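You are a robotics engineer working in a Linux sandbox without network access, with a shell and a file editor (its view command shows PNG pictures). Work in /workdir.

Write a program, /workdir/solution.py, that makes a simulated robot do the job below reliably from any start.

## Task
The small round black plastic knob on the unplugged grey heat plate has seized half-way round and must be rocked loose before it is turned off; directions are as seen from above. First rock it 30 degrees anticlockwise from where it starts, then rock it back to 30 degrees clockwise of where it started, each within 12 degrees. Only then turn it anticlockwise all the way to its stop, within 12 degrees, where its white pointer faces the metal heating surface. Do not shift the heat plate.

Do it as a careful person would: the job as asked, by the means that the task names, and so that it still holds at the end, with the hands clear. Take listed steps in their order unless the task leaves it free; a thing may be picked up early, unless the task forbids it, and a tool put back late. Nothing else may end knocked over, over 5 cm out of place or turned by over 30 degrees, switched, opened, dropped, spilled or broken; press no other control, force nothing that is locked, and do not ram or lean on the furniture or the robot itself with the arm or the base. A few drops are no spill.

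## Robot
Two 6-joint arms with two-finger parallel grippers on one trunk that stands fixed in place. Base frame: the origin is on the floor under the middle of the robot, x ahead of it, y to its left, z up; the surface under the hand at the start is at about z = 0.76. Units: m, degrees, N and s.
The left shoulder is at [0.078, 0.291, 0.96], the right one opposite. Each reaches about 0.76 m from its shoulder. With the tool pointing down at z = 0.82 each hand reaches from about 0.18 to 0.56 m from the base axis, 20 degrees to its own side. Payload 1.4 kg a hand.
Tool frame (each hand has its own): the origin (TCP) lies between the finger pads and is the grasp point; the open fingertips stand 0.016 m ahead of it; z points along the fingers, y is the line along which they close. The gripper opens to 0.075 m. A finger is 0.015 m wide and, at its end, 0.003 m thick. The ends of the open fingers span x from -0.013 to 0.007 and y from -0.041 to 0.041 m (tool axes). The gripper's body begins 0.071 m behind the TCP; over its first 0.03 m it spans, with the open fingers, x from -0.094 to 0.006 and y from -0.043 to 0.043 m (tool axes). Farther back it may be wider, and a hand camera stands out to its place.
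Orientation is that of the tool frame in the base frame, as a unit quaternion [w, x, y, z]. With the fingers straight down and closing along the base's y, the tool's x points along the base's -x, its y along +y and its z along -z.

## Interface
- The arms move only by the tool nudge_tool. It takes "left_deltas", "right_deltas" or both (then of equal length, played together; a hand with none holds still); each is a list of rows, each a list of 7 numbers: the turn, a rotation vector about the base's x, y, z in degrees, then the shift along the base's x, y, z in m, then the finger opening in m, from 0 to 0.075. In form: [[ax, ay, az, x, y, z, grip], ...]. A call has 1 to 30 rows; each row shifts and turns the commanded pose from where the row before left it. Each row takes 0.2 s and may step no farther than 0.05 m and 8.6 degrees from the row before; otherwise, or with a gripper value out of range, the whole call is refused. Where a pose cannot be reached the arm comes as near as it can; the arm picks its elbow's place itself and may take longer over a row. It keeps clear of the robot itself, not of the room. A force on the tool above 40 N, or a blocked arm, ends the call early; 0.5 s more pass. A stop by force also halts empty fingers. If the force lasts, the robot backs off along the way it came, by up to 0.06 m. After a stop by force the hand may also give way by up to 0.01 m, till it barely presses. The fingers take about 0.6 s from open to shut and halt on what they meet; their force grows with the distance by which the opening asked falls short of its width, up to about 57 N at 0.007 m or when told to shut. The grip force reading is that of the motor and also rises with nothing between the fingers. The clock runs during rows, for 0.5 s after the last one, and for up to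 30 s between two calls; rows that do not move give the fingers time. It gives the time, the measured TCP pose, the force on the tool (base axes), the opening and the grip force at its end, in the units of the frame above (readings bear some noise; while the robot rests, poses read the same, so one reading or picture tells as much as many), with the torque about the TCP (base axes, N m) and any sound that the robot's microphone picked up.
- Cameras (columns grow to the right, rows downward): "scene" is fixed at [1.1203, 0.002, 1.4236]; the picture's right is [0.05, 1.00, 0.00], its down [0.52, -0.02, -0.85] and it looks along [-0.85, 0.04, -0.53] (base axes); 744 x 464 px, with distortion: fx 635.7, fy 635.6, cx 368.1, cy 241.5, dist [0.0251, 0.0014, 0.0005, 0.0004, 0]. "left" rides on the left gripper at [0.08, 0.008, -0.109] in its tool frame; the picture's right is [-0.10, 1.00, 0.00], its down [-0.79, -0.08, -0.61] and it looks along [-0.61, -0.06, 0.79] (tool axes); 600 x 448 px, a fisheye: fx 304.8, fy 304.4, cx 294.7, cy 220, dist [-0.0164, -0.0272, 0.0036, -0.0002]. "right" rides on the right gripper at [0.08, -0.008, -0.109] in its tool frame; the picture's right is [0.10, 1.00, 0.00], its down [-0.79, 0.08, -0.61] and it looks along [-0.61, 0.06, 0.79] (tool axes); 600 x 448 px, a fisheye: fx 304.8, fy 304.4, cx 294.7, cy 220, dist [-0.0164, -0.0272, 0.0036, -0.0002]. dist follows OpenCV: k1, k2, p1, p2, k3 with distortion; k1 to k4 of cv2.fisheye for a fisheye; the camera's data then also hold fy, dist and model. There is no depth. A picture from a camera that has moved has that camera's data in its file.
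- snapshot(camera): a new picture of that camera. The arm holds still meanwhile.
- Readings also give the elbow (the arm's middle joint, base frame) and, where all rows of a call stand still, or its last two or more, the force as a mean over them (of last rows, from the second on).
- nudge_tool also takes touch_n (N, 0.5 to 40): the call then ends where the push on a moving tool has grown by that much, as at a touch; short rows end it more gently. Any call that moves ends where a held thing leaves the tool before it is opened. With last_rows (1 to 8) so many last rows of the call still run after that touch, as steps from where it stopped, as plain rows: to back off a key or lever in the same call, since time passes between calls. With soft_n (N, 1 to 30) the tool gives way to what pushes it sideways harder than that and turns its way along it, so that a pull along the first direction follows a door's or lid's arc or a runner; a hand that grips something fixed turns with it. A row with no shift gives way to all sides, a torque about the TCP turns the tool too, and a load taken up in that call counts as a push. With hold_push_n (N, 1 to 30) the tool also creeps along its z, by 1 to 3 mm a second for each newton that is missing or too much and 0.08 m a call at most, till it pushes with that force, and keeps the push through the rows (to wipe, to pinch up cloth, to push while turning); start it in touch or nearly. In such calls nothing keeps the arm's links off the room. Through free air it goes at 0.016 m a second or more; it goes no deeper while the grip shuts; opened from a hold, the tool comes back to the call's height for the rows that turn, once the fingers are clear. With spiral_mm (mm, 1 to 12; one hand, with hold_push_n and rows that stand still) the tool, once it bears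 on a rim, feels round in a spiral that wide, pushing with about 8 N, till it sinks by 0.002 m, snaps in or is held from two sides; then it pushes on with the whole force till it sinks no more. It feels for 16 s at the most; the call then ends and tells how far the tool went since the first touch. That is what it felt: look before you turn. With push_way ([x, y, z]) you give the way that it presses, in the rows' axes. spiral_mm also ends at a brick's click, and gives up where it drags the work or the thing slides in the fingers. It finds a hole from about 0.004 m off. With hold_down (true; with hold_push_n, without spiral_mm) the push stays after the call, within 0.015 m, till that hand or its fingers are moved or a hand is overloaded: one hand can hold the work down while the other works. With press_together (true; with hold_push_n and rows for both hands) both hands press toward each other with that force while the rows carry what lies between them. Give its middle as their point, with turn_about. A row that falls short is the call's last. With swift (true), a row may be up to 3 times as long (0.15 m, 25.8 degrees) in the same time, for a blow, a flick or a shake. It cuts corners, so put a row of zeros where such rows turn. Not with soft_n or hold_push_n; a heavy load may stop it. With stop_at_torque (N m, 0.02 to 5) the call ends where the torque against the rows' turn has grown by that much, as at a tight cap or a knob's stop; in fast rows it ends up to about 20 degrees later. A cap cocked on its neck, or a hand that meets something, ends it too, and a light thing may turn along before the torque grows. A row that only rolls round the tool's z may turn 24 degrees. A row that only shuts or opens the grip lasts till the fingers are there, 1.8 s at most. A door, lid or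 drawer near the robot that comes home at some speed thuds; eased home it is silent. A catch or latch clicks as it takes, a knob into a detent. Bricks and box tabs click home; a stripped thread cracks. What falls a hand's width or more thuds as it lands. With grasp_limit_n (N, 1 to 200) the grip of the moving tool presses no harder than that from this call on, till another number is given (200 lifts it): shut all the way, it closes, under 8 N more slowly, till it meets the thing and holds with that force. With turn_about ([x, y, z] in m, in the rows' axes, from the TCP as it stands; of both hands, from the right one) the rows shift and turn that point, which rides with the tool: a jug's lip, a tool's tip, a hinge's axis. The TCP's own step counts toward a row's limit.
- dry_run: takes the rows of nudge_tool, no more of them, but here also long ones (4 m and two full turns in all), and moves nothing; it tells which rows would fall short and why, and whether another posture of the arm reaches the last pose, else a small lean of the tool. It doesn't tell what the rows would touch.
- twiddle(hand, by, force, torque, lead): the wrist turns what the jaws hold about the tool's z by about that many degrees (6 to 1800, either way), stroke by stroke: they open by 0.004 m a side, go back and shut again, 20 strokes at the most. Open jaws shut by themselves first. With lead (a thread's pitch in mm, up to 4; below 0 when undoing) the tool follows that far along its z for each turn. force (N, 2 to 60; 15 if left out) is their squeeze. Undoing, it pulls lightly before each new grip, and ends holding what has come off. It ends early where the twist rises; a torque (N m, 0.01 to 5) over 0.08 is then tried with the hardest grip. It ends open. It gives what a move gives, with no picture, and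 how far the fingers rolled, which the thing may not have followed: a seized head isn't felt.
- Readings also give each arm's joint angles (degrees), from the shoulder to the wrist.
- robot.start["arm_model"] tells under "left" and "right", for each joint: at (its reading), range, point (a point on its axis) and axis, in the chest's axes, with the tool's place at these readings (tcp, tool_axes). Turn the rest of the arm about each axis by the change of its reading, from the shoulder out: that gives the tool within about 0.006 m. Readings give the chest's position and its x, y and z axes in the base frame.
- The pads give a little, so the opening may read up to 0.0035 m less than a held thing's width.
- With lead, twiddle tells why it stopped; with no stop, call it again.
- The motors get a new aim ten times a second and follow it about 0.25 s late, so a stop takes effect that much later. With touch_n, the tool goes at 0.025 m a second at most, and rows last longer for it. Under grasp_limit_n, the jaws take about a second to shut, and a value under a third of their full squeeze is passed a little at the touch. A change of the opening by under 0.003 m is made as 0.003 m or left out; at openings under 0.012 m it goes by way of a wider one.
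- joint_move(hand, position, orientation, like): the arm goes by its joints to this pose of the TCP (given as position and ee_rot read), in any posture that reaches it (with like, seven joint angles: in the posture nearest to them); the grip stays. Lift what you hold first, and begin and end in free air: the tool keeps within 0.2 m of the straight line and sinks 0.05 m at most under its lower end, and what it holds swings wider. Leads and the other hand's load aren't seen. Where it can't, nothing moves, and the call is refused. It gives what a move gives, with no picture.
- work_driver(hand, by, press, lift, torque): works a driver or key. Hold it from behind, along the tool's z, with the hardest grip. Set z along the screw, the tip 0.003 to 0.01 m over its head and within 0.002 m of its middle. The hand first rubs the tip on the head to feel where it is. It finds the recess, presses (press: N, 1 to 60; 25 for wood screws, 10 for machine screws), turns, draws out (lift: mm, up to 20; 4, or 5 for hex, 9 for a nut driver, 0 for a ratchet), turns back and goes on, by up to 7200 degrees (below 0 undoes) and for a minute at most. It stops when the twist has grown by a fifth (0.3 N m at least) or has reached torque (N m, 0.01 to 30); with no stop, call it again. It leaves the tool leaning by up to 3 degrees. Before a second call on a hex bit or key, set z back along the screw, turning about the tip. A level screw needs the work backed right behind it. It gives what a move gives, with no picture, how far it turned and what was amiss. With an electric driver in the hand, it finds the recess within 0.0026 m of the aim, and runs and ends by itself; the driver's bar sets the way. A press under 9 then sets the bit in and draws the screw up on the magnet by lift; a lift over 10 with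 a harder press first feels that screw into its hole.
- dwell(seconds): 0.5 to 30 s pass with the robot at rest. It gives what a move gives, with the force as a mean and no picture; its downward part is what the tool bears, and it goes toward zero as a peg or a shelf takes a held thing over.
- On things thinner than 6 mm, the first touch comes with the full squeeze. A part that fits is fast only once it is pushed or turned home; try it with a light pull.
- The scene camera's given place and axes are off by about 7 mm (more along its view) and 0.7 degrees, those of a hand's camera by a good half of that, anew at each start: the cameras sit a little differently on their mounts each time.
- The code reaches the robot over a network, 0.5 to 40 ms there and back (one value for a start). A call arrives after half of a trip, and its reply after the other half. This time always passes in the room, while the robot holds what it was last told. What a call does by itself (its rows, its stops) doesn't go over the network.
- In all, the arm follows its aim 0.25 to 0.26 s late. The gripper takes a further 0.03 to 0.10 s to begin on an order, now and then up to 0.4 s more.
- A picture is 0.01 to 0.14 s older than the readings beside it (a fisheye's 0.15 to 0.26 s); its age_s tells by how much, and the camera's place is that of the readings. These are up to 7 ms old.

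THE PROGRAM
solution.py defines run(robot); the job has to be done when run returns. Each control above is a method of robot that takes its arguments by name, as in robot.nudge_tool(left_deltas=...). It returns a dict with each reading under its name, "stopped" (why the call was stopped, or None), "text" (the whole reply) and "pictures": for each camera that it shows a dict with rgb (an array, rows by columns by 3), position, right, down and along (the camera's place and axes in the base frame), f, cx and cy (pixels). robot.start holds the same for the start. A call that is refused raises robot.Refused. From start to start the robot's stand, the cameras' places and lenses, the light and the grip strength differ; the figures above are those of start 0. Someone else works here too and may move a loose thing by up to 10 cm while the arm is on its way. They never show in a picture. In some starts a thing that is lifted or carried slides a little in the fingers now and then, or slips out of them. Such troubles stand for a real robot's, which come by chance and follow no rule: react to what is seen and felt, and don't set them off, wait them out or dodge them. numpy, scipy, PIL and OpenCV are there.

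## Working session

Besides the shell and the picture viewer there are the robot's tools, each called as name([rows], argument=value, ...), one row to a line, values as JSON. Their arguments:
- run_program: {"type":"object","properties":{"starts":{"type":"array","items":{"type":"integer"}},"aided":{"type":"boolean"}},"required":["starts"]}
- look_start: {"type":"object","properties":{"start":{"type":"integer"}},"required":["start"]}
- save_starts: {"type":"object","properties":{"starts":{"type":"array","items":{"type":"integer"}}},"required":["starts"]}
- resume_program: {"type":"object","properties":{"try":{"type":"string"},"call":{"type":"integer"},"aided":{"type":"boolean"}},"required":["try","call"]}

Start 0 reads:
clock: 0.0
left_position: [0.2934, 0.1607, 1.0009]
left_ee_rot: [0.003, 0.002, 1.0, 0.003]
left_contact_force: [-0.2, 0.2, -1.0]
left_torque: [-0.03, 0.0, -0.03]
left_grip_width: 0.0751
left_finger_force: 0.1
left_joint angles: [26.9, 8.4, 0.0, 90.8, 80.7, 90.4, 26.7]
left_elbow: [0.1121, 0.2739, 1.221]
right_position: [0.2585, -0.0836, 0.9268]
right_ee_rot: [0.0, -0.002, 1.0, 0.004]
right_contact_force: [0.1, -0.5, -1.1]
right_torque: [0.02, -0.01, 0.0]
right_grip_width: 0.0751
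right_finger_force: 0.0
right_joint angles: [41.5, 12.4, 0.0, 102.9, 64.3, 89.6, 41.3]
right_elbow: [0.1171, -0.2492, 1.2182]
chest position: [0.0001, -0.0001, 0.9601]
chest axes: [[1.0, 0.0, 0.0], [0.0, 1.0, 0.0], [0.0, 0.0, 1.0]]
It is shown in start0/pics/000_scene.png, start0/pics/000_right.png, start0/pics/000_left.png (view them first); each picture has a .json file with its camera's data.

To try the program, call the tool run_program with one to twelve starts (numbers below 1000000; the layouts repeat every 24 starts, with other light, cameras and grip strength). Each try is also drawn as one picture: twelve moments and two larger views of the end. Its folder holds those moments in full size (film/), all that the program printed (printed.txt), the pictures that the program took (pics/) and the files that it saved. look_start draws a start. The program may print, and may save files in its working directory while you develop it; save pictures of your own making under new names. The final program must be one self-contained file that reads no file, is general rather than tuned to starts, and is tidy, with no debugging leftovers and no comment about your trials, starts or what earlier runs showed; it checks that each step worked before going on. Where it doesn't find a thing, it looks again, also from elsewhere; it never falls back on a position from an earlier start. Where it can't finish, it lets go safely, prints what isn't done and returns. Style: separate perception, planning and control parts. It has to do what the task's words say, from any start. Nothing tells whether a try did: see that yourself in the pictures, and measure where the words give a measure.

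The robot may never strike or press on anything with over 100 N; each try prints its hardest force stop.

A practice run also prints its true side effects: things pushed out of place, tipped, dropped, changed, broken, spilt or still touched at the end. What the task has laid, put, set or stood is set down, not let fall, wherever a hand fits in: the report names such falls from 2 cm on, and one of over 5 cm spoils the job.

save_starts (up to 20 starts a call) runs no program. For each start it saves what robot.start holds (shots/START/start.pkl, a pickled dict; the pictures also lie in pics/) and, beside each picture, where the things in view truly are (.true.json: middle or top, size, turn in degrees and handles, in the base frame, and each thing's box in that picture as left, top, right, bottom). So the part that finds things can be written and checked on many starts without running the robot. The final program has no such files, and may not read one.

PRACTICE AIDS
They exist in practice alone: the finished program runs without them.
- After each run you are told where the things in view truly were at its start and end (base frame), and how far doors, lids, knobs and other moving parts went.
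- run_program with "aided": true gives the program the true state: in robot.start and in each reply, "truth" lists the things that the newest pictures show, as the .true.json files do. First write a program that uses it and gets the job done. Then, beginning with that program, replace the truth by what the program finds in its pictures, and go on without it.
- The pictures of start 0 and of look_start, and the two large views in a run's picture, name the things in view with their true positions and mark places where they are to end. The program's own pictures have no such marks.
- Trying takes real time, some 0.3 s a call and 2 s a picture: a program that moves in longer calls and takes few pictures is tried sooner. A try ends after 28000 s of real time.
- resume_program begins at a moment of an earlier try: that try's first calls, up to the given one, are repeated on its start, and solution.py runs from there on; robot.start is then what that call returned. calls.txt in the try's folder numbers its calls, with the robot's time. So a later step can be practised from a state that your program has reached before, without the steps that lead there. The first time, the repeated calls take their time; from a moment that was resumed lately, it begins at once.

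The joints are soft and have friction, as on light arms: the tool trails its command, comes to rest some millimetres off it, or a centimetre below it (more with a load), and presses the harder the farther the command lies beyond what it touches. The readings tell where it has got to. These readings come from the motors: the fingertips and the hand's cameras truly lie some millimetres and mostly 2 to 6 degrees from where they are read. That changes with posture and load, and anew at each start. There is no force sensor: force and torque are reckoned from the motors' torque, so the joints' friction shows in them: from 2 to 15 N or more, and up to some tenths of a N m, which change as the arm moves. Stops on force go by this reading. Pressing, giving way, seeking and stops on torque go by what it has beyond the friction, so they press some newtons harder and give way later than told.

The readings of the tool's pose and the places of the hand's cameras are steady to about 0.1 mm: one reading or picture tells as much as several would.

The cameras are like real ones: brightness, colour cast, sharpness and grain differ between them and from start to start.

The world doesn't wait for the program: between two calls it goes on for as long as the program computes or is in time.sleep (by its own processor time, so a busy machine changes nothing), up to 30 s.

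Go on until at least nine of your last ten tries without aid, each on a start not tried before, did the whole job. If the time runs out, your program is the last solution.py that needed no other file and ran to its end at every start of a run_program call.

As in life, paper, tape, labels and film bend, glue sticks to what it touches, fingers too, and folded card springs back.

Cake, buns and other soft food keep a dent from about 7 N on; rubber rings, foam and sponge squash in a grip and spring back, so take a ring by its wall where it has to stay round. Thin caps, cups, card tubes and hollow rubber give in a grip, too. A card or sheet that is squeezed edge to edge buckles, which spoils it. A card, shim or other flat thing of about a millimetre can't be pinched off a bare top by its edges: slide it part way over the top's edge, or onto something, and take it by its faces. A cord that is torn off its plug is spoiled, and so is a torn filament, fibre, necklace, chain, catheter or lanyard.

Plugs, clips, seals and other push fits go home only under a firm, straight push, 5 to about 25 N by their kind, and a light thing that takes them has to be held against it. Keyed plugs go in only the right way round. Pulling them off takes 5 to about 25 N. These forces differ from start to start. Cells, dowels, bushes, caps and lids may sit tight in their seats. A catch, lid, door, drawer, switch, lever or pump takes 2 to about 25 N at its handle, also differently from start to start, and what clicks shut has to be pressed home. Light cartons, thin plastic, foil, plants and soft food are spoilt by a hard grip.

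```bash
cd /workdir; ls -laR . | head -50; cat start0/pics/*.json
```

```text
.:
total 16
drwxr-xr-x  4 agent agent 4096 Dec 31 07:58 .
drwxr-xr-x 22 root  root  4096 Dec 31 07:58 ..
drwxr-xr-x  2 agent agent 4096 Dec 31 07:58 pics
drwxr-xr-x  3 agent agent 4096 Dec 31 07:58 start0

./pics:
total 8
drwxr-xr-x 2 agent agent 4096 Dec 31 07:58 .
drwxr-xr-x 4 agent agent 4096 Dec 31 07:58 ..

./start0:
total 12
drwxr-xr-x 3 agent agent 4096 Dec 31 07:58 .
drwxr-xr-x 4 agent agent 4096 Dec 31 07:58 ..
drwxr-xr-x 2 agent agent 4096 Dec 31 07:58 pics

./start0/pics:
total 1208
drwxr-xr-x 2 agent agent   4096 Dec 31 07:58 .
drwxr-xr-x 3 agent agent   4096 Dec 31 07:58 ..
-rw-r--r-- 1 agent agent    274 Jan  1  1970 000_left.json
-rw-r--r-- 1 agent agent 372022 Jan  1  1970 000_left.png
-rw-r--r-- 1 agent agent    275 Jan  1  1970 000_right.json
-rw-r--r-- 1 agent agent 363908 Jan  1  1970 000_right.png
-rw-r--r-- 1 agent agent    273 Jan  1  1970 000_scene.json
-rw-r--r-- 1 agent agent 477581 Jan  1  1970 000_scene.png
{"position": [0.2123, 0.1678, 1.111], "right": [0.1018, 0.9948, 0.0044], "down": [0.7835, -0.0829, 0.6158], "along": [0.6129, -0.0592, -0.7879], "f": 304.8, "cx": 294.7, "cy": 220.0, "fy": 304.4, "dist": [-0.0164, -0.0272, 0.0036, -0.0002], "model": "fisheye", "age_s": 0.2}{"position": [0.1791, -0.0922, 1.0365], "right": [-0.0994, 0.995, 0.0085], "down": [0.787, 0.0735, 0.6126], "along": [0.6089, 0.0675, -0.7904], "f": 304.8, "cx": 294.7, "cy": 220.0, "fy": 304.4, "dist": [-0.0164, -0.0272, 0.0036, -0.0002], "model": "fisheye", "age_s": 0.205}{"position": [1.1203, 0.002, 1.4236], "right": [0.0462, 0.9989, 0.0], "down": [0.5249, -0.0243, -0.8508], "along": [-0.8499, 0.0393, -0.5254], "f": 635.7, "cx": 368.1, "cy": 241.5, "fy": 635.6, "dist": [0.0251, 0.0014, 0.0005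, 0.0004, 0], "model": "radial", "age_s": 0.097}
```

View /workdir/start0/pics/000_scene.png

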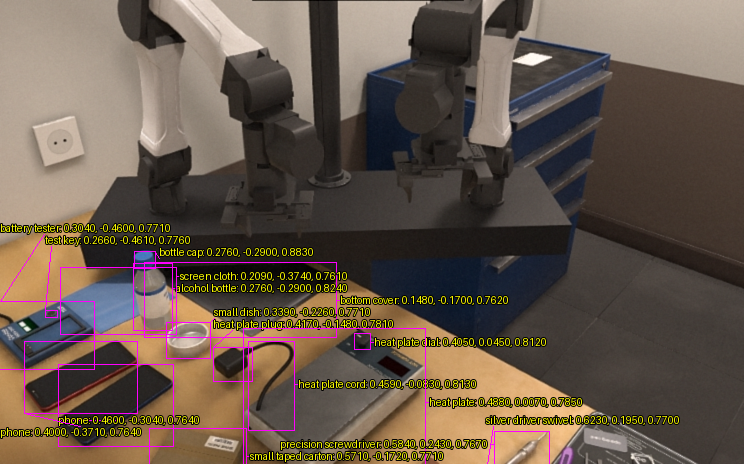

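View /workdir/start0/pics/000_right.png

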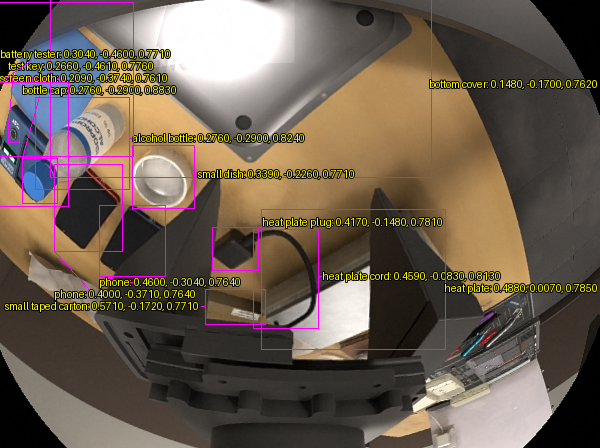

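View /workdir/start0/pics/000_left.png

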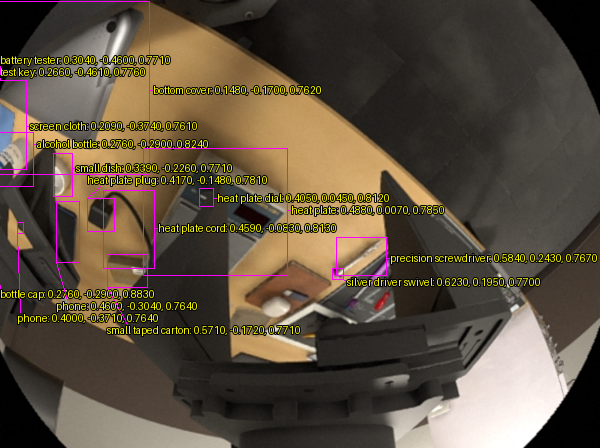

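save_starts(starts=[0,1,2,3,4,5,6,7,8,9,10,11,12,13,14,15,16,17,18,19])

```text
shots/0: start.pkl, pics/000_scene.true.json, pics/000_right.true.json, pics/000_left.true.json
shots/1: start.pkl, pics/000_scene.true.json, pics/000_right.true.json, pics/000_left.true.json
shots/2: start.pkl, pics/000_scene.true.json, pics/000_right.true.json, pics/000_left.true.json
shots/3: start.pkl, pics/000_scene.true.json, pics/000_right.true.json, pics/000_left.true.json
shots/4: start.pkl, pics/000_scene.true.json, pics/000_right.true.json, pics/000_left.true.json
shots/5: start.pkl, pics/000_scene.true.json, pics/000_right.true.json, pics/000_left.true.json
shots/6: start.pkl, pics/000_scene.true.json, pics/000_right.true.json, pics/000_left.true.json
shots/7: start.pkl, pics/000_scene.true.json, pics/000_right.true.json, pics/000_left.true.json
shots/8: start.pkl, pics/000_scene.true.json, pics/000_right.true.json, pics/000_left.true.json
shots/9: start.pkl, pics/000_scene.true.json, pics/000_right.true.json, pics/000_left.true.json
shots/10: start.pkl, pics/000_scene.true.json, pics/000_right.true.json, pics/000_left.true.json
shots/11: start.pkl, pics/000_scene.true.json, pics/000_right.true.json, pics/000_left.true.json
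shots/12: start.pkl, pics/000_scene.true.json, pics/000_right.true.json, pics/000_left.true.json
shots/13: start.pkl, pics/000_scene.true.json, pics/000_right.true.json, pics/000_left.true.json
shots/14: start.pkl, pics/000_scene.true.json, pics/000_right.true.json, pics/000_left.true.json
shots/15: start.pkl, pics/000_scene.true.json, pics/000_right.true.json, pics/000_left.true.json
shots/16: start.pkl, pics/000_scene.true.json, pics/000_right.true.json, pics/000_left.true.json
shots/17: start.pkl, pics/000_scene.true.json, pics/000_right.true.json, pics/000_left.true.json
shots/18: start.pkl, pics/000_scene.true.json, pics/000_right.true.json, pics/000_left.true.json
shots/19: start.pkl, pics/000_scene.true.json, pics/000_right.true.json, pics/000_left.true.json
```

save_starts(starts=[20,21,22,23,24,25,26,27,28,29,30,31,32,33,34,35,36,37,38,39])

```text
shots/20: start.pkl, pics/000_scene.true.json, pics/000_right.true.json, pics/000_left.true.json
shots/21: start.pkl, pics/000_scene.true.json, pics/000_right.true.json, pics/000_left.true.json
shots/22: start.pkl, pics/000_scene.true.json, pics/000_right.true.json, pics/000_left.true.json
shots/23: start.pkl, pics/000_scene.true.json, pics/000_right.true.json, pics/000_left.true.json
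shots/24: start.pkl, pics/000_scene.true.json, pics/000_right.true.json, pics/000_left.true.json
shots/25: start.pkl, pics/000_scene.true.json, pics/000_right.true.json, pics/000_left.true.json
shots/26: start.pkl, pics/000_scene.true.json, pics/000_right.true.json, pics/000_left.true.json
shots/27: start.pkl, pics/000_scene.true.json, pics/000_right.true.json, pics/000_left.true.json
shots/28: start.pkl, pics/000_scene.true.json, pics/000_right.true.json, pics/000_left.true.json
shots/29: start.pkl, pics/000_scene.true.json, pics/000_right.true.json, pics/000_left.true.json
shots/30: start.pkl, pics/000_scene.true.json, pics/000_right.true.json, pics/000_left.true.json
shots/31: start.pkl, pics/000_scene.true.json, pics/000_right.true.json, pics/000_left.true.json
shots/32: start.pkl, pics/000_scene.true.json, pics/000_right.true.json, pics/000_left.true.json
shots/33: start.pkl, pics/000_scene.true.json, pics/000_right.true.json, pics/000_left.true.json
shots/34: start.pkl, pics/000_scene.true.json, pics/000_right.true.json, pics/000_left.true.json
shots/35: start.pkl, pics/000_scene.true.json, pics/000_right.true.json, pics/000_left.true.json
shots/36: start.pkl, pics/000_scene.true.json, pics/000_right.true.json, pics/000_left.true.json
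shots/37: start.pkl, pics/000_scene.true.json, pics/000_right.true.json, pics/000_left.true.json
shots/38: start.pkl, pics/000_scene.true.json, pics/000_right.true.json, pics/000_left.true.json
shots/39: start.pkl, pics/000_scene.true.json, pics/000_right.true.json, pics/000_left.true.json
```

```bash
cd /workdir; ls shots/0/pics; cat shots/0/pics/000_scene.true.json; nproc; free -g; python -V; pip list 2>/dev/null; python -c "
import pickle
d=pickle.load(open('shots/0/start.pkl','rb'))
for k,v in d.items():
    if k!='pictures': print(k,':',v)
print({k:{a:(b if a!='rgb' else b.shape) for a,b in v.items()} for k,v in d['pictures'].items()})
"
```

```text
000_left.json
000_left.png
000_left.true.json
000_right.json
000_right.png
000_right.true.json
000_scene.json
000_scene.png
000_scene.true.json
{"time_s": 0.0, "things": [{"name": "heat plate dial", "centre": [0.405, 0.045, 0.812], "handles": [[0.405, 0.045, 0.815]], "moves": "turns", "axis": [0.0, 0.0, -1.0], "pivot": [0.405, 0.045, 0.802], "now": 90.0, "shut_open": [0.0, 180.0], "box": [354, 333, 370, 349]}, {"name": "bottle cap", "centre": [0.276, -0.29, 0.883], "size": [0.028, 0.028, 0.016], "yaw": -135.0, "tilt": 0, "foot_top_z": [0.875, 0.891], "box": [134, 251, 155, 268]}, {"name": "bottom cover", "centre": [0.148, -0.17, 0.762], "size": [0.298, 0.208, 0.005], "yaw": -133.0, "tilt": 0, "foot_top_z": [0.76, 0.765], "box": [144, 262, 336, 337]}, {"name": "heat plate plug", "centre": [0.417, -0.148, 0.781], "size": [0.036, 0.04, 0.043], "yaw": -136.0, "tilt": 1, "foot_top_z": [0.76, 0.803], "box": [213, 347, 252, 381]}, {"name": "small dish", "centre": [0.339, -0.226, 0.771], "size": [0.064, 0.064, 0.022], "yaw": -135.0, "tilt": 0, "foot_top_z": [0.76, 0.782], "box": [166, 322, 210, 358]}, {"name": "heat plate cord",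 "centre": [0.459, -0.083, 0.813], "corners": [[0.535, -0.11, 0.782], [0.53, -0.097, 0.812], [0.39, -0.082, 0.802], [0.397, -0.127, 0.793]], "top_z": 0.834, "box": [248, 341, 294, 430]}, {"name": "alcohol bottle", "centre": [0.276, -0.29, 0.824], "size": [0.048, 0.048, 0.128], "yaw": -135.0, "tilt": 0, "foot_top_z": [0.76, 0.888], "box": [133, 263, 172, 330]}, {"name": "heat plate", "centre": [0.488, 0.007, 0.785], "size": [0.13, 0.23, 0.05], "yaw": -135.0, "tilt": 0, "foot_top_z": [0.76, 0.81], "box": [243, 328, 425, 482]}, {"name": "screen cloth", "centre": [0.209, -0.374, 0.761], "corners": [[0.206, -0.471, 0.761], [0.304, -0.374, 0.761], [0.211, -0.273, 0.761], [0.113, -0.37, 0.761]], "top_z": 0.762, "own_corners": [[0.211, -0.273, 0.761], [0.113, -0.37, 0.761], [0.206, -0.471, 0.761], [0.304, -0.374, 0.761]], "lies_open": 1.0, "box": [60, 267, 176, 334]}, {"name": "phone", "centre": [0.46, -0.304, 0.764], "size": [0.07, 0.144, 0.008], "yaw": -131.0, "tilt": 0, "foot_top_z": [0.76, 0.768], "box": [58, 364, 173, 446]}, {"name": "phone", "centre": [0.4, -0.371, 0.764], "size": [0.07, 0.144, 0.008], "yaw": -138.0, "tilt": 0, "foot_top_z": [0.76, 0.768], "box": [24, 341, 137, 413]}, {"name": "small taped carton", "centre": [0.571, -0.172, 0.771], "size": [0.1, 0.06, 0.022], "yaw": -107.0, "tilt": 0, "foot_top_z": [0.76, 0.782], "box": [149, 428, 246, 484]}, {"name": "precision screwdriver", "centre": [0.584, 0.243, 0.767], "size": [0.012, 0.012, 0.118], "yaw": 39.0, "tilt": 87, "foot_top_z": [0.758, 0.776], "box": [494, 431, 549, 480]}, {"name": "silver driver swivel", "centre": [0.623, 0.195, 0.77], "moves": "turns", "axis": [0.63, -0.77, 0.05], "pivot": [0.621, 0.197, 0.77], "now": -0.0, "shut_open": [0.0, 360.0], "box": [486, 471, 501, 483]}, {"name": "test key", "centre":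 [0.266, -0.461, 0.776], "handles": [[0.266, -0.461, 0.778]], "moves": "slides", "axis": [0.0, 0.0, -1.0], "now": -0.0, "shut_open": [0.0, 0.002], "box": [45, 310, 57, 317]}, {"name": "battery tester", "centre": [0.304, -0.46, 0.771], "size": [0.11, 0.11, 0.022], "yaw": -135.0, "tilt": 0, "foot_top_z": [0.76, 0.782], "box": [-5, 301, 94, 369]}]}2
               total        used        free      shared  buff/cache   available
Mem:               3           0           3           0           0           3
Swap:              0           0           0
Python 3.13.15
stopped : None
text : clock: 0.0
left_position: [0.2934, 0.1607, 1.0009]
left_ee_rot: [0.003, 0.002, 1.0, 0.003]
left_contact_force: [-0.2, 0.2, -1.0]
left_torque: [-0.03, 0.0, -0.03]
left_grip_width: 0.0751
left_finger_force: 0.1
left_joint angles: [26.9, 8.4, 0.0, 90.8, 80.7, 90.4, 26.7]
left_elbow: [0.1121, 0.2739, 1.221]
right_position: [0.2585, -0.0836, 0.9268]
right_ee_rot: [0.0, -0.002, 1.0, 0.004]
right_contact_force: [0.1, -0.5, -1.1]
right_torque: [0.02, -0.01, 0.0]
right_grip_width: 0.0751
right_finger_force: 0.0
right_joint angles: [41.5, 12.4, 0.0, 102.9, 64.3, 89.6, 41.3]
right_elbow: [0.1171, -0.2492, 1.2182]
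chest position: [0.0001, -0.0001, 0.9601]
chest axes: [[1.0, 0.0, 0.0], [0.0, 1.0, 0.0], [0.0, 0.0, 1.0]]
clock : 0.0
left_position : [0.2934, 0.1607, 1.0009]
left_ee_rot : [0.003, 0.002, 1.0, 0.003]
left_contact_force : [-0.2, 0.2, -1.0]
left_torque : [-0.03, 0.0, -0.03]
left_grip_width : 0.0751
left_finger_force : 0.1
left_joint angles : [26.9, 8.4, 0.0, 90.8, 80.7, 90.4, 26.7]
left_elbow : [0.1121, 0.2739, 1.221]
right_position : [0.2585, -0.0836, 0.9268]
right_ee_rot : [0.0, -0.002, 1.0, 0.004]
right_contact_force : [0.1, -0.5, -1.1]
right_torque : [0.02, -0.01, 0.0]
right_grip_width : 0.0751
right_finger_force : 0.0
right_joint angles : [41.5, 12.4, 0.0, 102.9, 64.3, 89.6, 41.3]
right_elbow : [0.1171, -0.2492, 1.2182]
chest position : [0.0001, -0.0001, 0.9601]
chest axes : [[1.0, 0.0, 0.0], [0.0, 1.0, 0.0], [0.0, 0.0, 1.0]]
arm_model : {'left': {'at': [26.86, 8.4, 0.0, 90.76, 80.71, 90.35, 26.71], 'range': [[-148.0, 173.0], [-88.0, 118.0], [0.0, 0.0], [2.0, 175.0], [-88.0, 88.0], [2.0, 178.0], [-118.0, 118.0]], 'point': [[0.06, 0.3, -0.0409], [0.0778, 0.2909, 0.0], [0.0778, 0.2909, 0.0], [0.1122, 0.2735, 0.2612], [0.3365, 0.1599, 0.2814], [0.3719, 0.142, 0.2075], [0.3369, 0.16, 0.1721]], 'axis': [[0.0, 0.0, -1.0], [0.4519, 0.8921, 0.0], [0.0, 0.0, 0.0], [0.4519, 0.8921, 0.0], [0.4519, 0.8921, 0.0], [0.8921, -0.4519, 0.0023], [-0.0048, -0.0045, 1.0]], 'slides': [False, False, False, False, False, False, False], 'tcp': [0.2935, 0.1607, 0.0409], 'tool_axes': [[-1.0, 0.0027, -0.0048], [0.0027, 1.0, 0.0045], [0.0048, 0.0045, -1.0]]}, 'right': {'at': [41.53, 12.43, 0.0, 102.91, 64.34, 89.59, 41.35], 'range': [[-148.0, 173.0], [-88.0, 118.0], [0.0, 0.0], [2.0, 175.0], [-88.0, 88.0], [2.0, 178.0], [-118.0, 118.0]], 'point': [[0.06, -0.3, -0.0409], [0.075, -0.2867, 0.0], [0.075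, -0.2867, 0.0], [0.1175, -0.249, 0.2578], [0.3025, -0.0852, 0.2072], [0.3324, -0.0587, 0.1334], [0.3028, -0.0846, 0.0979]], 'axis': [[0.0, 0.0, 1.0], [-0.6631, 0.7486, 0.0], [0.0, 0.0, 0.0], [-0.6631, 0.7486, 0.0], [-0.6631, 0.7486, 0.0], [-0.7486, -0.663, -0.0056], [-0.0005, 0.0091, -1.0]], 'slides': [False, False, False, False, False, False, False], 'tcp': [0.2587, -0.0836, -0.0331], 'tool_axes': [[-1.0, -0.0032, 0.0005], [-0.0032, 1.0, 0.0091], [-0.0005, 0.0091, -1.0]]}}
{'scene': {'position': array([1.1203, 0.002 , 1.4236]), 'right': array([0.0462, 0.9989, 0.    ]), 'down': array([ 0.5249, -0.0243, -0.8508]), 'along': array([-0.8499,  0.0393, -0.5254]), 'f': 635.7, 'cx': 368.1, 'cy': 241.5, 'fy': 635.6, 'dist': array([0.0251, 0.0014, 0.0005, 0.0004, 0.    ]), 'model': 'radial', 'age_s': 0.097, 'rgb': (464, 744, 3)}, 'right': {'position': array([ 0.1791, -0.0922,  1.0365]), 'right': array([-0.0994,  0.995 ,  0.0085]), 'down': array([0.787 , 0.0735, 0.6126]), 'along': array([ 0.6089,  0.0675, -0.7904]), 'f': 304.8, 'cx': 294.7, 'cy': 220.0, 'fy': 304.4, 'dist': array([-0.0164, -0.0272,  0.0036, -0.0002]), 'model': 'fisheye', 'age_s': 0.205, 'rgb': (448, 600, 3)}, 'left': {'position': array([0.2123, 0.1678, 1.111 ]), 'right': array([0.1018, 0.9948, 0.0044]), 'down': array([ 0.7835, -0.0829,  0.6158]), 'along': array([ 0.6129, -0.0592, -0.7879]), 'f': 304.8, 'cx': 294.7, 'cy': 220.0, 'fy': 304.4, 'dist': array([-0.0164, -0.0272,  0.0036, -0.0002]), 'model': 'fisheye', 'age_s': 0.2, 'rgb': (448, 600, 3)}}
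```

```bash
cd /workdir; mkdir -p v; python -c "
import cv2,numpy as np
for n in range(4):
    ims=[cv2.imread(f'shots/{s}/pics/000_scene.png') for s in range(n*6,n*6+6)]
    for i,im in enumerate(ims): cv2.putText(im,str(n*6+i),(5,25),0,1,(0,255,0),2)
    cv2.imwrite(f'v/m{n}.png',np.vstack([np.hstack(ims[i:i+2]) for i in (0,2,4)]))
"
```

```text
(no output)
```

View /workdir/v/m0.png

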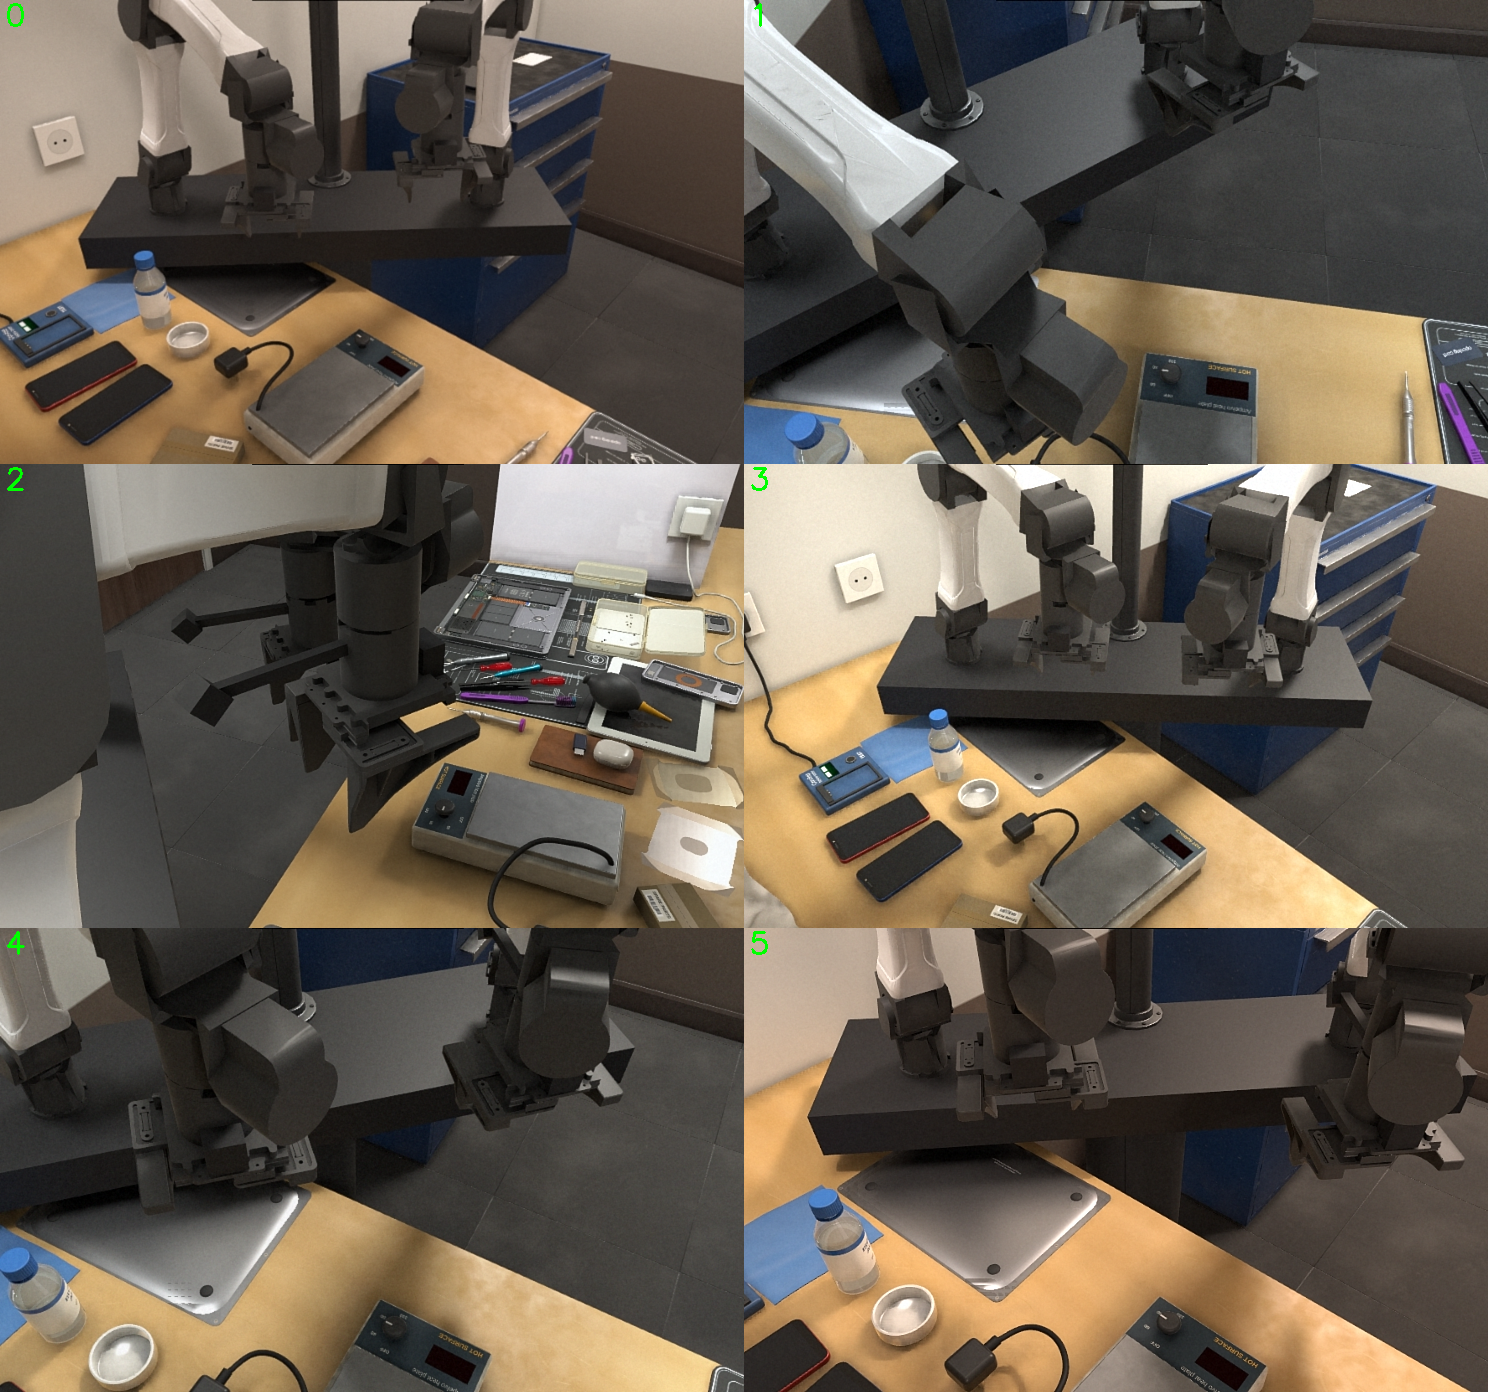

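```bash
cd /workdir; python -c "
import cv2,numpy as np,json
ims=[]
for s in range(20):
    im=cv2.imread(f'shots/{s}/pics/000_scene.png')
    k=[t for t in json.load(open(f'shots/{s}/pics/000_scene.true.json'))['things'] if t['name']=='heat plate dial'][0]['box']
    cx,cy=(k[0]+k[2])//2,(k[1]+k[3])//2
    c=cv2.getRectSubPix(im,(170,130),(cx+20,cy+10))
    c=cv2.resize(c,None,fx=2.3,fy=2.3,interpolation=cv2.INTER_CUBIC)
    cv2.putText(c,str(s),(5,25),0,1,(0,255,0),2);ims.append(c)
cv2.imwrite('v/z.png',np.vstack([np.hstack(ims[i:i+4]) for i in range(0,20,4)]))
"
```

```text
(no output)
```

View /workdir/v/z.png

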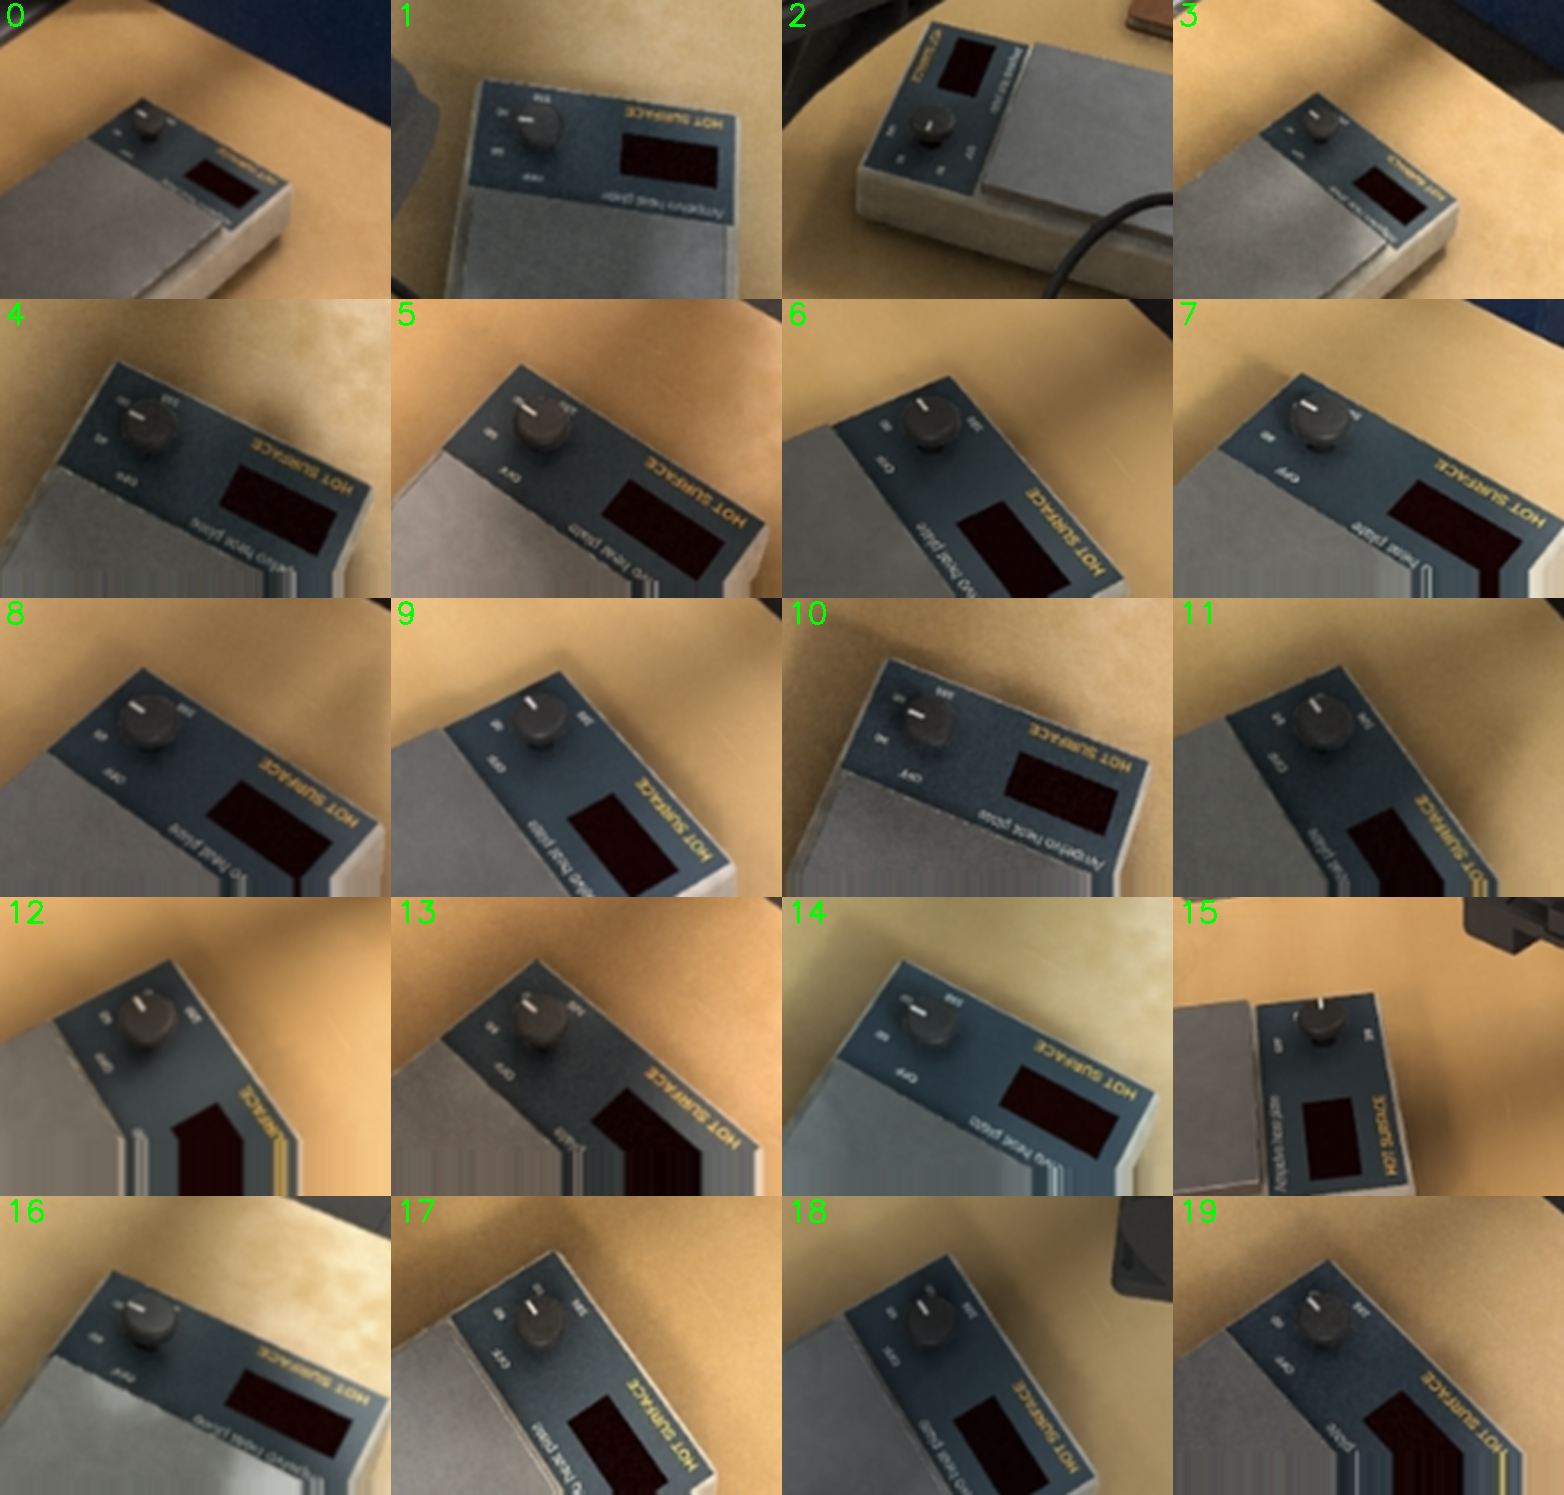

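```bash
cd /workdir; cat > solution.py <<'E'
import numpy as np, pickle
from scipy.spatial.transform import Rotation as R
LOG=[]
def rot(q): return R.from_quat([q[1],q[2],q[3],q[0]])
DOWN=R.from_matrix(np.diag([-1.,1,-1]))
def run(robot):
    st={'r':robot.start}
    k=[t for t in robot.start['truth'] if t['name']=='heat plate dial'][0]
    K=np.array(k['centre'])
    def go(h,p,yaw,g,**kw):
        r=st['r'];p0=np.array(r[h+'_position']);R0=rot(r[h+'_ee_rot'])
        R1=R.from_euler('z',yaw,degrees=True)*DOWN
        rv=np.degrees((R1*R0.inv()).as_rotvec());d=np.array(p)-p0
        n=int(max(2,np.ceil(np.linalg.norm(d)/0.02),np.ceil(np.linalg.norm(rv)/6)))
        r=robot.nudge_tool(**{h+'_deltas':[list(rv/n)+list(d/n)+[g]]*n+[[0]*6+[g]]*3},**kw)
        st['r']=r
        print('go',h,np.round(p,4),yaw,g,'->',r['text'],list(r['pictures']))
    def snap(c):
        r=robot.snapshot(camera=c);LOG.append(r);print('snap',c,r['text'][:200],[t for t in r['truth'] if 'heat plate' in t['name'] and 'cord' not in t['name']])
    go('right',[0.27,-0.2,1.0],0,0.075)
    for h in ['left','right']:
        for dz,yaw,g in [(0.14,0,.075),(0.09,-30,.075),(0.06,-30,.075),(0.06,30,.075),(0.04,60,.075),(0.04,-60,.075),(0.04,-30,.05),(0.04,-30,.025),(0.04,-30,0),(0.03,-30,.075)]:
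            go(h,K+[0,0,dz],yaw,g);snap(h)
        snap('scene')
        go(h,K+[0,0,.15],0,0.075)
        go(h,[0.27,0.2 if h=='left' else -0.2,1.0],0,0.075)
    pickle.dump(LOG,open('log.pkl','wb'))
E
```

```text
(no output)
```

run_program(starts=[0], aided=true)

```text
start 0: the program ran to its end; ended at 56 s after 47 calls; force stops 0; side effects: none; picture: runs/003_start0/film.png
truly, at the start (base frame, m): heat plate dial middle [0.405, 0.045, 0.812], turned to 90.0 degrees (shut 0.0, open 180.0); bottle cap middle [0.276, -0.29, 0.883], turned -135.0 degrees; bottom cover middle [0.148, -0.17, 0.762], turned -133.0 degrees; heat plate plug middle [0.417, -0.148, 0.781], turned -136.0 degrees; small dish middle [0.339, -0.226, 0.771], turned -135.0 degrees; heat plate cord middle [0.459, -0.083, 0.813]; alcohol bottle middle [0.276, -0.29, 0.824], turned -135.0 degrees; heat plate middle [0.488, 0.007, 0.785], turned -135.0 degrees; screen cloth middle [0.209, -0.374, 0.761], its own corners [[0.211, -0.273, 0.761], [0.113, -0.37, 0.761], [0.206, -0.471, 0.761], [0.304, -0.374, 0.761]], 100% lying open; phone middle [0.46, -0.304, 0.764], turned -131.0 degrees; phone middle [0.4, -0.371, 0.764], turned -138.0 degrees; small taped carton middle [0.571, -0.172, 0.771], turned -107.0 degrees; precision screwdriver middle [0.584, 0.243, 0.767], turned 39.0 degrees; silver driver swivel middle [0.623, 0.195, 0.77], turned to -0.0 degrees (shut 0.0, open 360.0); test key middle [0.266, -0.461, 0.776], slid to -0.0 (shut 0.0, open 0.002); battery tester middle [0.304, -0.46, 0.771], turned -135.0 degrees
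truly, at the end (base frame, m): heat plate dial middle [0.405, 0.045, 0.812], turned to 90.0 degrees (shut 0.0, open 180.0); bottle cap middle [0.276, -0.29, 0.883], turned -135.0 degrees; alcohol bottle middle [0.276, -0.29, 0.824], turned -135.0 degrees; small dish middle [0.339, -0.226, 0.771], turned -135.0 degrees; heat plate plug middle [0.417, -0.148, 0.781], turned -136.0 degrees; bottom cover middle [0.148, -0.17, 0.762], turned -133.0 degrees; heat plate cord middle [0.459, -0.083, 0.813]; screen cloth middle [0.209, -0.374, 0.761], its own corners [[0.211, -0.273, 0.761], [0.113, -0.37, 0.761], [0.206, -0.471, 0.761], [0.304, -0.374, 0.761]], 100% lying open; phone middle [0.4, -0.371, 0.764], turned -138.0 degrees; phone middle [0.46, -0.304, 0.764], turned -131.0 degrees; test key middle [0.266, -0.461, 0.776], slid to -0.0 (shut 0.0, open 0.002); battery tester middle [0.304, -0.46, 0.771], turned -135.0 degrees; heat plate middle [0.488, 0.007, 0.785], turned -135.0 degrees; small taped carton middle [0.571, -0.172, 0.771], turned -107.0 degrees; precision screwdriver middle [0.584, 0.243, 0.767], turned 39.0 degrees; opening card middle [0.564, 0.359, 0.763], turned -110.0 degrees
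truly, parts that move: heat plate dial turns from 0 (shut) to 180 (open) degrees: 90 at the start, 90 to 90 on the way, 90 at the end; silver driver swivel turns from 0 (shut) to 360 (open) degrees: -0 at the start, -0 to -0 on the way, -0 at the end; test key slides from 0 (shut) to 2 (open) mm: -0 at the start, -0 to -0 on the way, -0 at the end; notebook cover turns from 0 (shut) to 180 (open) degrees: -0 at the start, -0 to -0 on the way, -0 at the end; earbud case lid turns from 0 (shut) to 105 (open) degrees: -0 at the start, -0 to -0 on the way, -0 at the end; tweezers leg turns from 0 (shut) to 5 (open) degrees: -0 at the start, -0 to -0 on the way, -0 at the end
 [0.417, -0.148, 0.781], 'size': [0.036, 0.04, 0.043], 'yaw': -136.0, 'tilt': 1, 'foot_top_z': [0.76, 0.803]}]
snap scene taken [{'name': 'heat plate dial', 'centre': [0.405, 0.045, 0.812], 'handles': [[0.405, 0.045, 0.815]], 'moves': 'turns', 'axis': [0.0, 0.0, -1.0], 'pivot': [0.405, 0.045, 0.802], 'now': 90.0, 'shut_open': [0.0, 180.0]}, {'name': 'heat plate', 'centre': [0.488, 0.007, 0.785], 'size': [0.13, 0.23, 0.05], 'yaw': -135.0, 'tilt': 0, 'foot_top_z': [0.76, 0.81]}, {'name': 'heat plate plug', 'centre': [0.417, -0.148, 0.781], 'size': [0.036, 0.04, 0.043], 'yaw': -136.0, 'tilt': 1, 'foot_top_z': [0.76, 0.803]}]
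go right [0.405 0.045 0.962] 0 0.075 -> clock: 52.0
left_position: [0.276, 0.1993, 1.0038]
left_ee_rot: [0.007, -0.003, 1.0, -0.002]
left_contact_force: [2.2, -1.7, 1.7]
left_torque: [0.0, -0.02, 0.04]
left_grip_width: 0.0748
left_finger_force: 0.0
left_joint angles: [21.2, 0.8, 0.0, 98.2, 80.1, 90.1, 21.5]
left_elbow: [0.0819, 0.2911, 1.224]
right_position: [0.4051, 0.0443, 0.8883]
right_ee_rot: [0.006, 0.168, 0.986, 0.006]
right_contact_force: [-1.6, -1.8, -0.5]
right_torque: [0.05, -0.04, 0.0]
right_grip_width: 0.0751
right_finger_force: 0.1
right_joint angles: [40.5, 63.9, 0.0, 27.7, 87.4, 90.1, 59.9]
right_elbow: [0.2562, -0.1329, 1.0759]
right hand out of reach, approached as far as the arm can: row 3 (row 3: joint 4 at its end (1 is at the shoulder); short by 0.008 m and 2.0 degrees)
right joints allow a turn about the tool's z of: [50.0, 0.0]
chest position: [0.0001, -0.0001, 0.9601]
chest axes: [[1.0, 0.0, 0.0], [0.0, 1.0, 0.0], [0.0, 0.0, 1.0]] []
go right [ 0.27 -0.2   1.  ] 0 0.075 -> clock: 56.3
left_position: [0.2758, 0.1993, 1.0039]
left_ee_rot: [0.007, -0.003, 1.0, -0.002]
left_contact_force: [2.1, -0.4, 0.5]
left_mean force: [1.58, -1.02, 0.72]
left_torque: [0.06, -0.03, 0.03]
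left_grip_width: 0.0748
left_finger_force: 0.0
left_joint angles: [21.2, 0.8, 0.0, 98.2, 80.1, 90.1, 21.5]
left_elbow: [0.0819, 0.2911, 1.224]
right_position: [0.2733, -0.1982, 0.9948]
right_ee_rot: [0.0, -0.004, 1.0, -0.004]
right_contact_force: [2.1, 1.2, 1.6]
right_mean force: [2.81, 1.79, 1.37]
right_torque: [0.02, -0.01, -0.02]
right_grip_width: 0.0751
right_finger_force: 0.0
right_joint angles: [21.9, 1.1, 0.0, 100.1, 78.9, 90.5, 21.5]
right_elbow: [0.083, -0.291, 1.2241]
right joints allow a turn about the tool's z of: [100.0, -150.0]
chest position: [0.0001, -0.0001, 0.9601]
chest axes: [[1.0, 0.0, 0.0], [0.0, 1.0, 0.0], [0.0, 0.0, 1.0]] []
```

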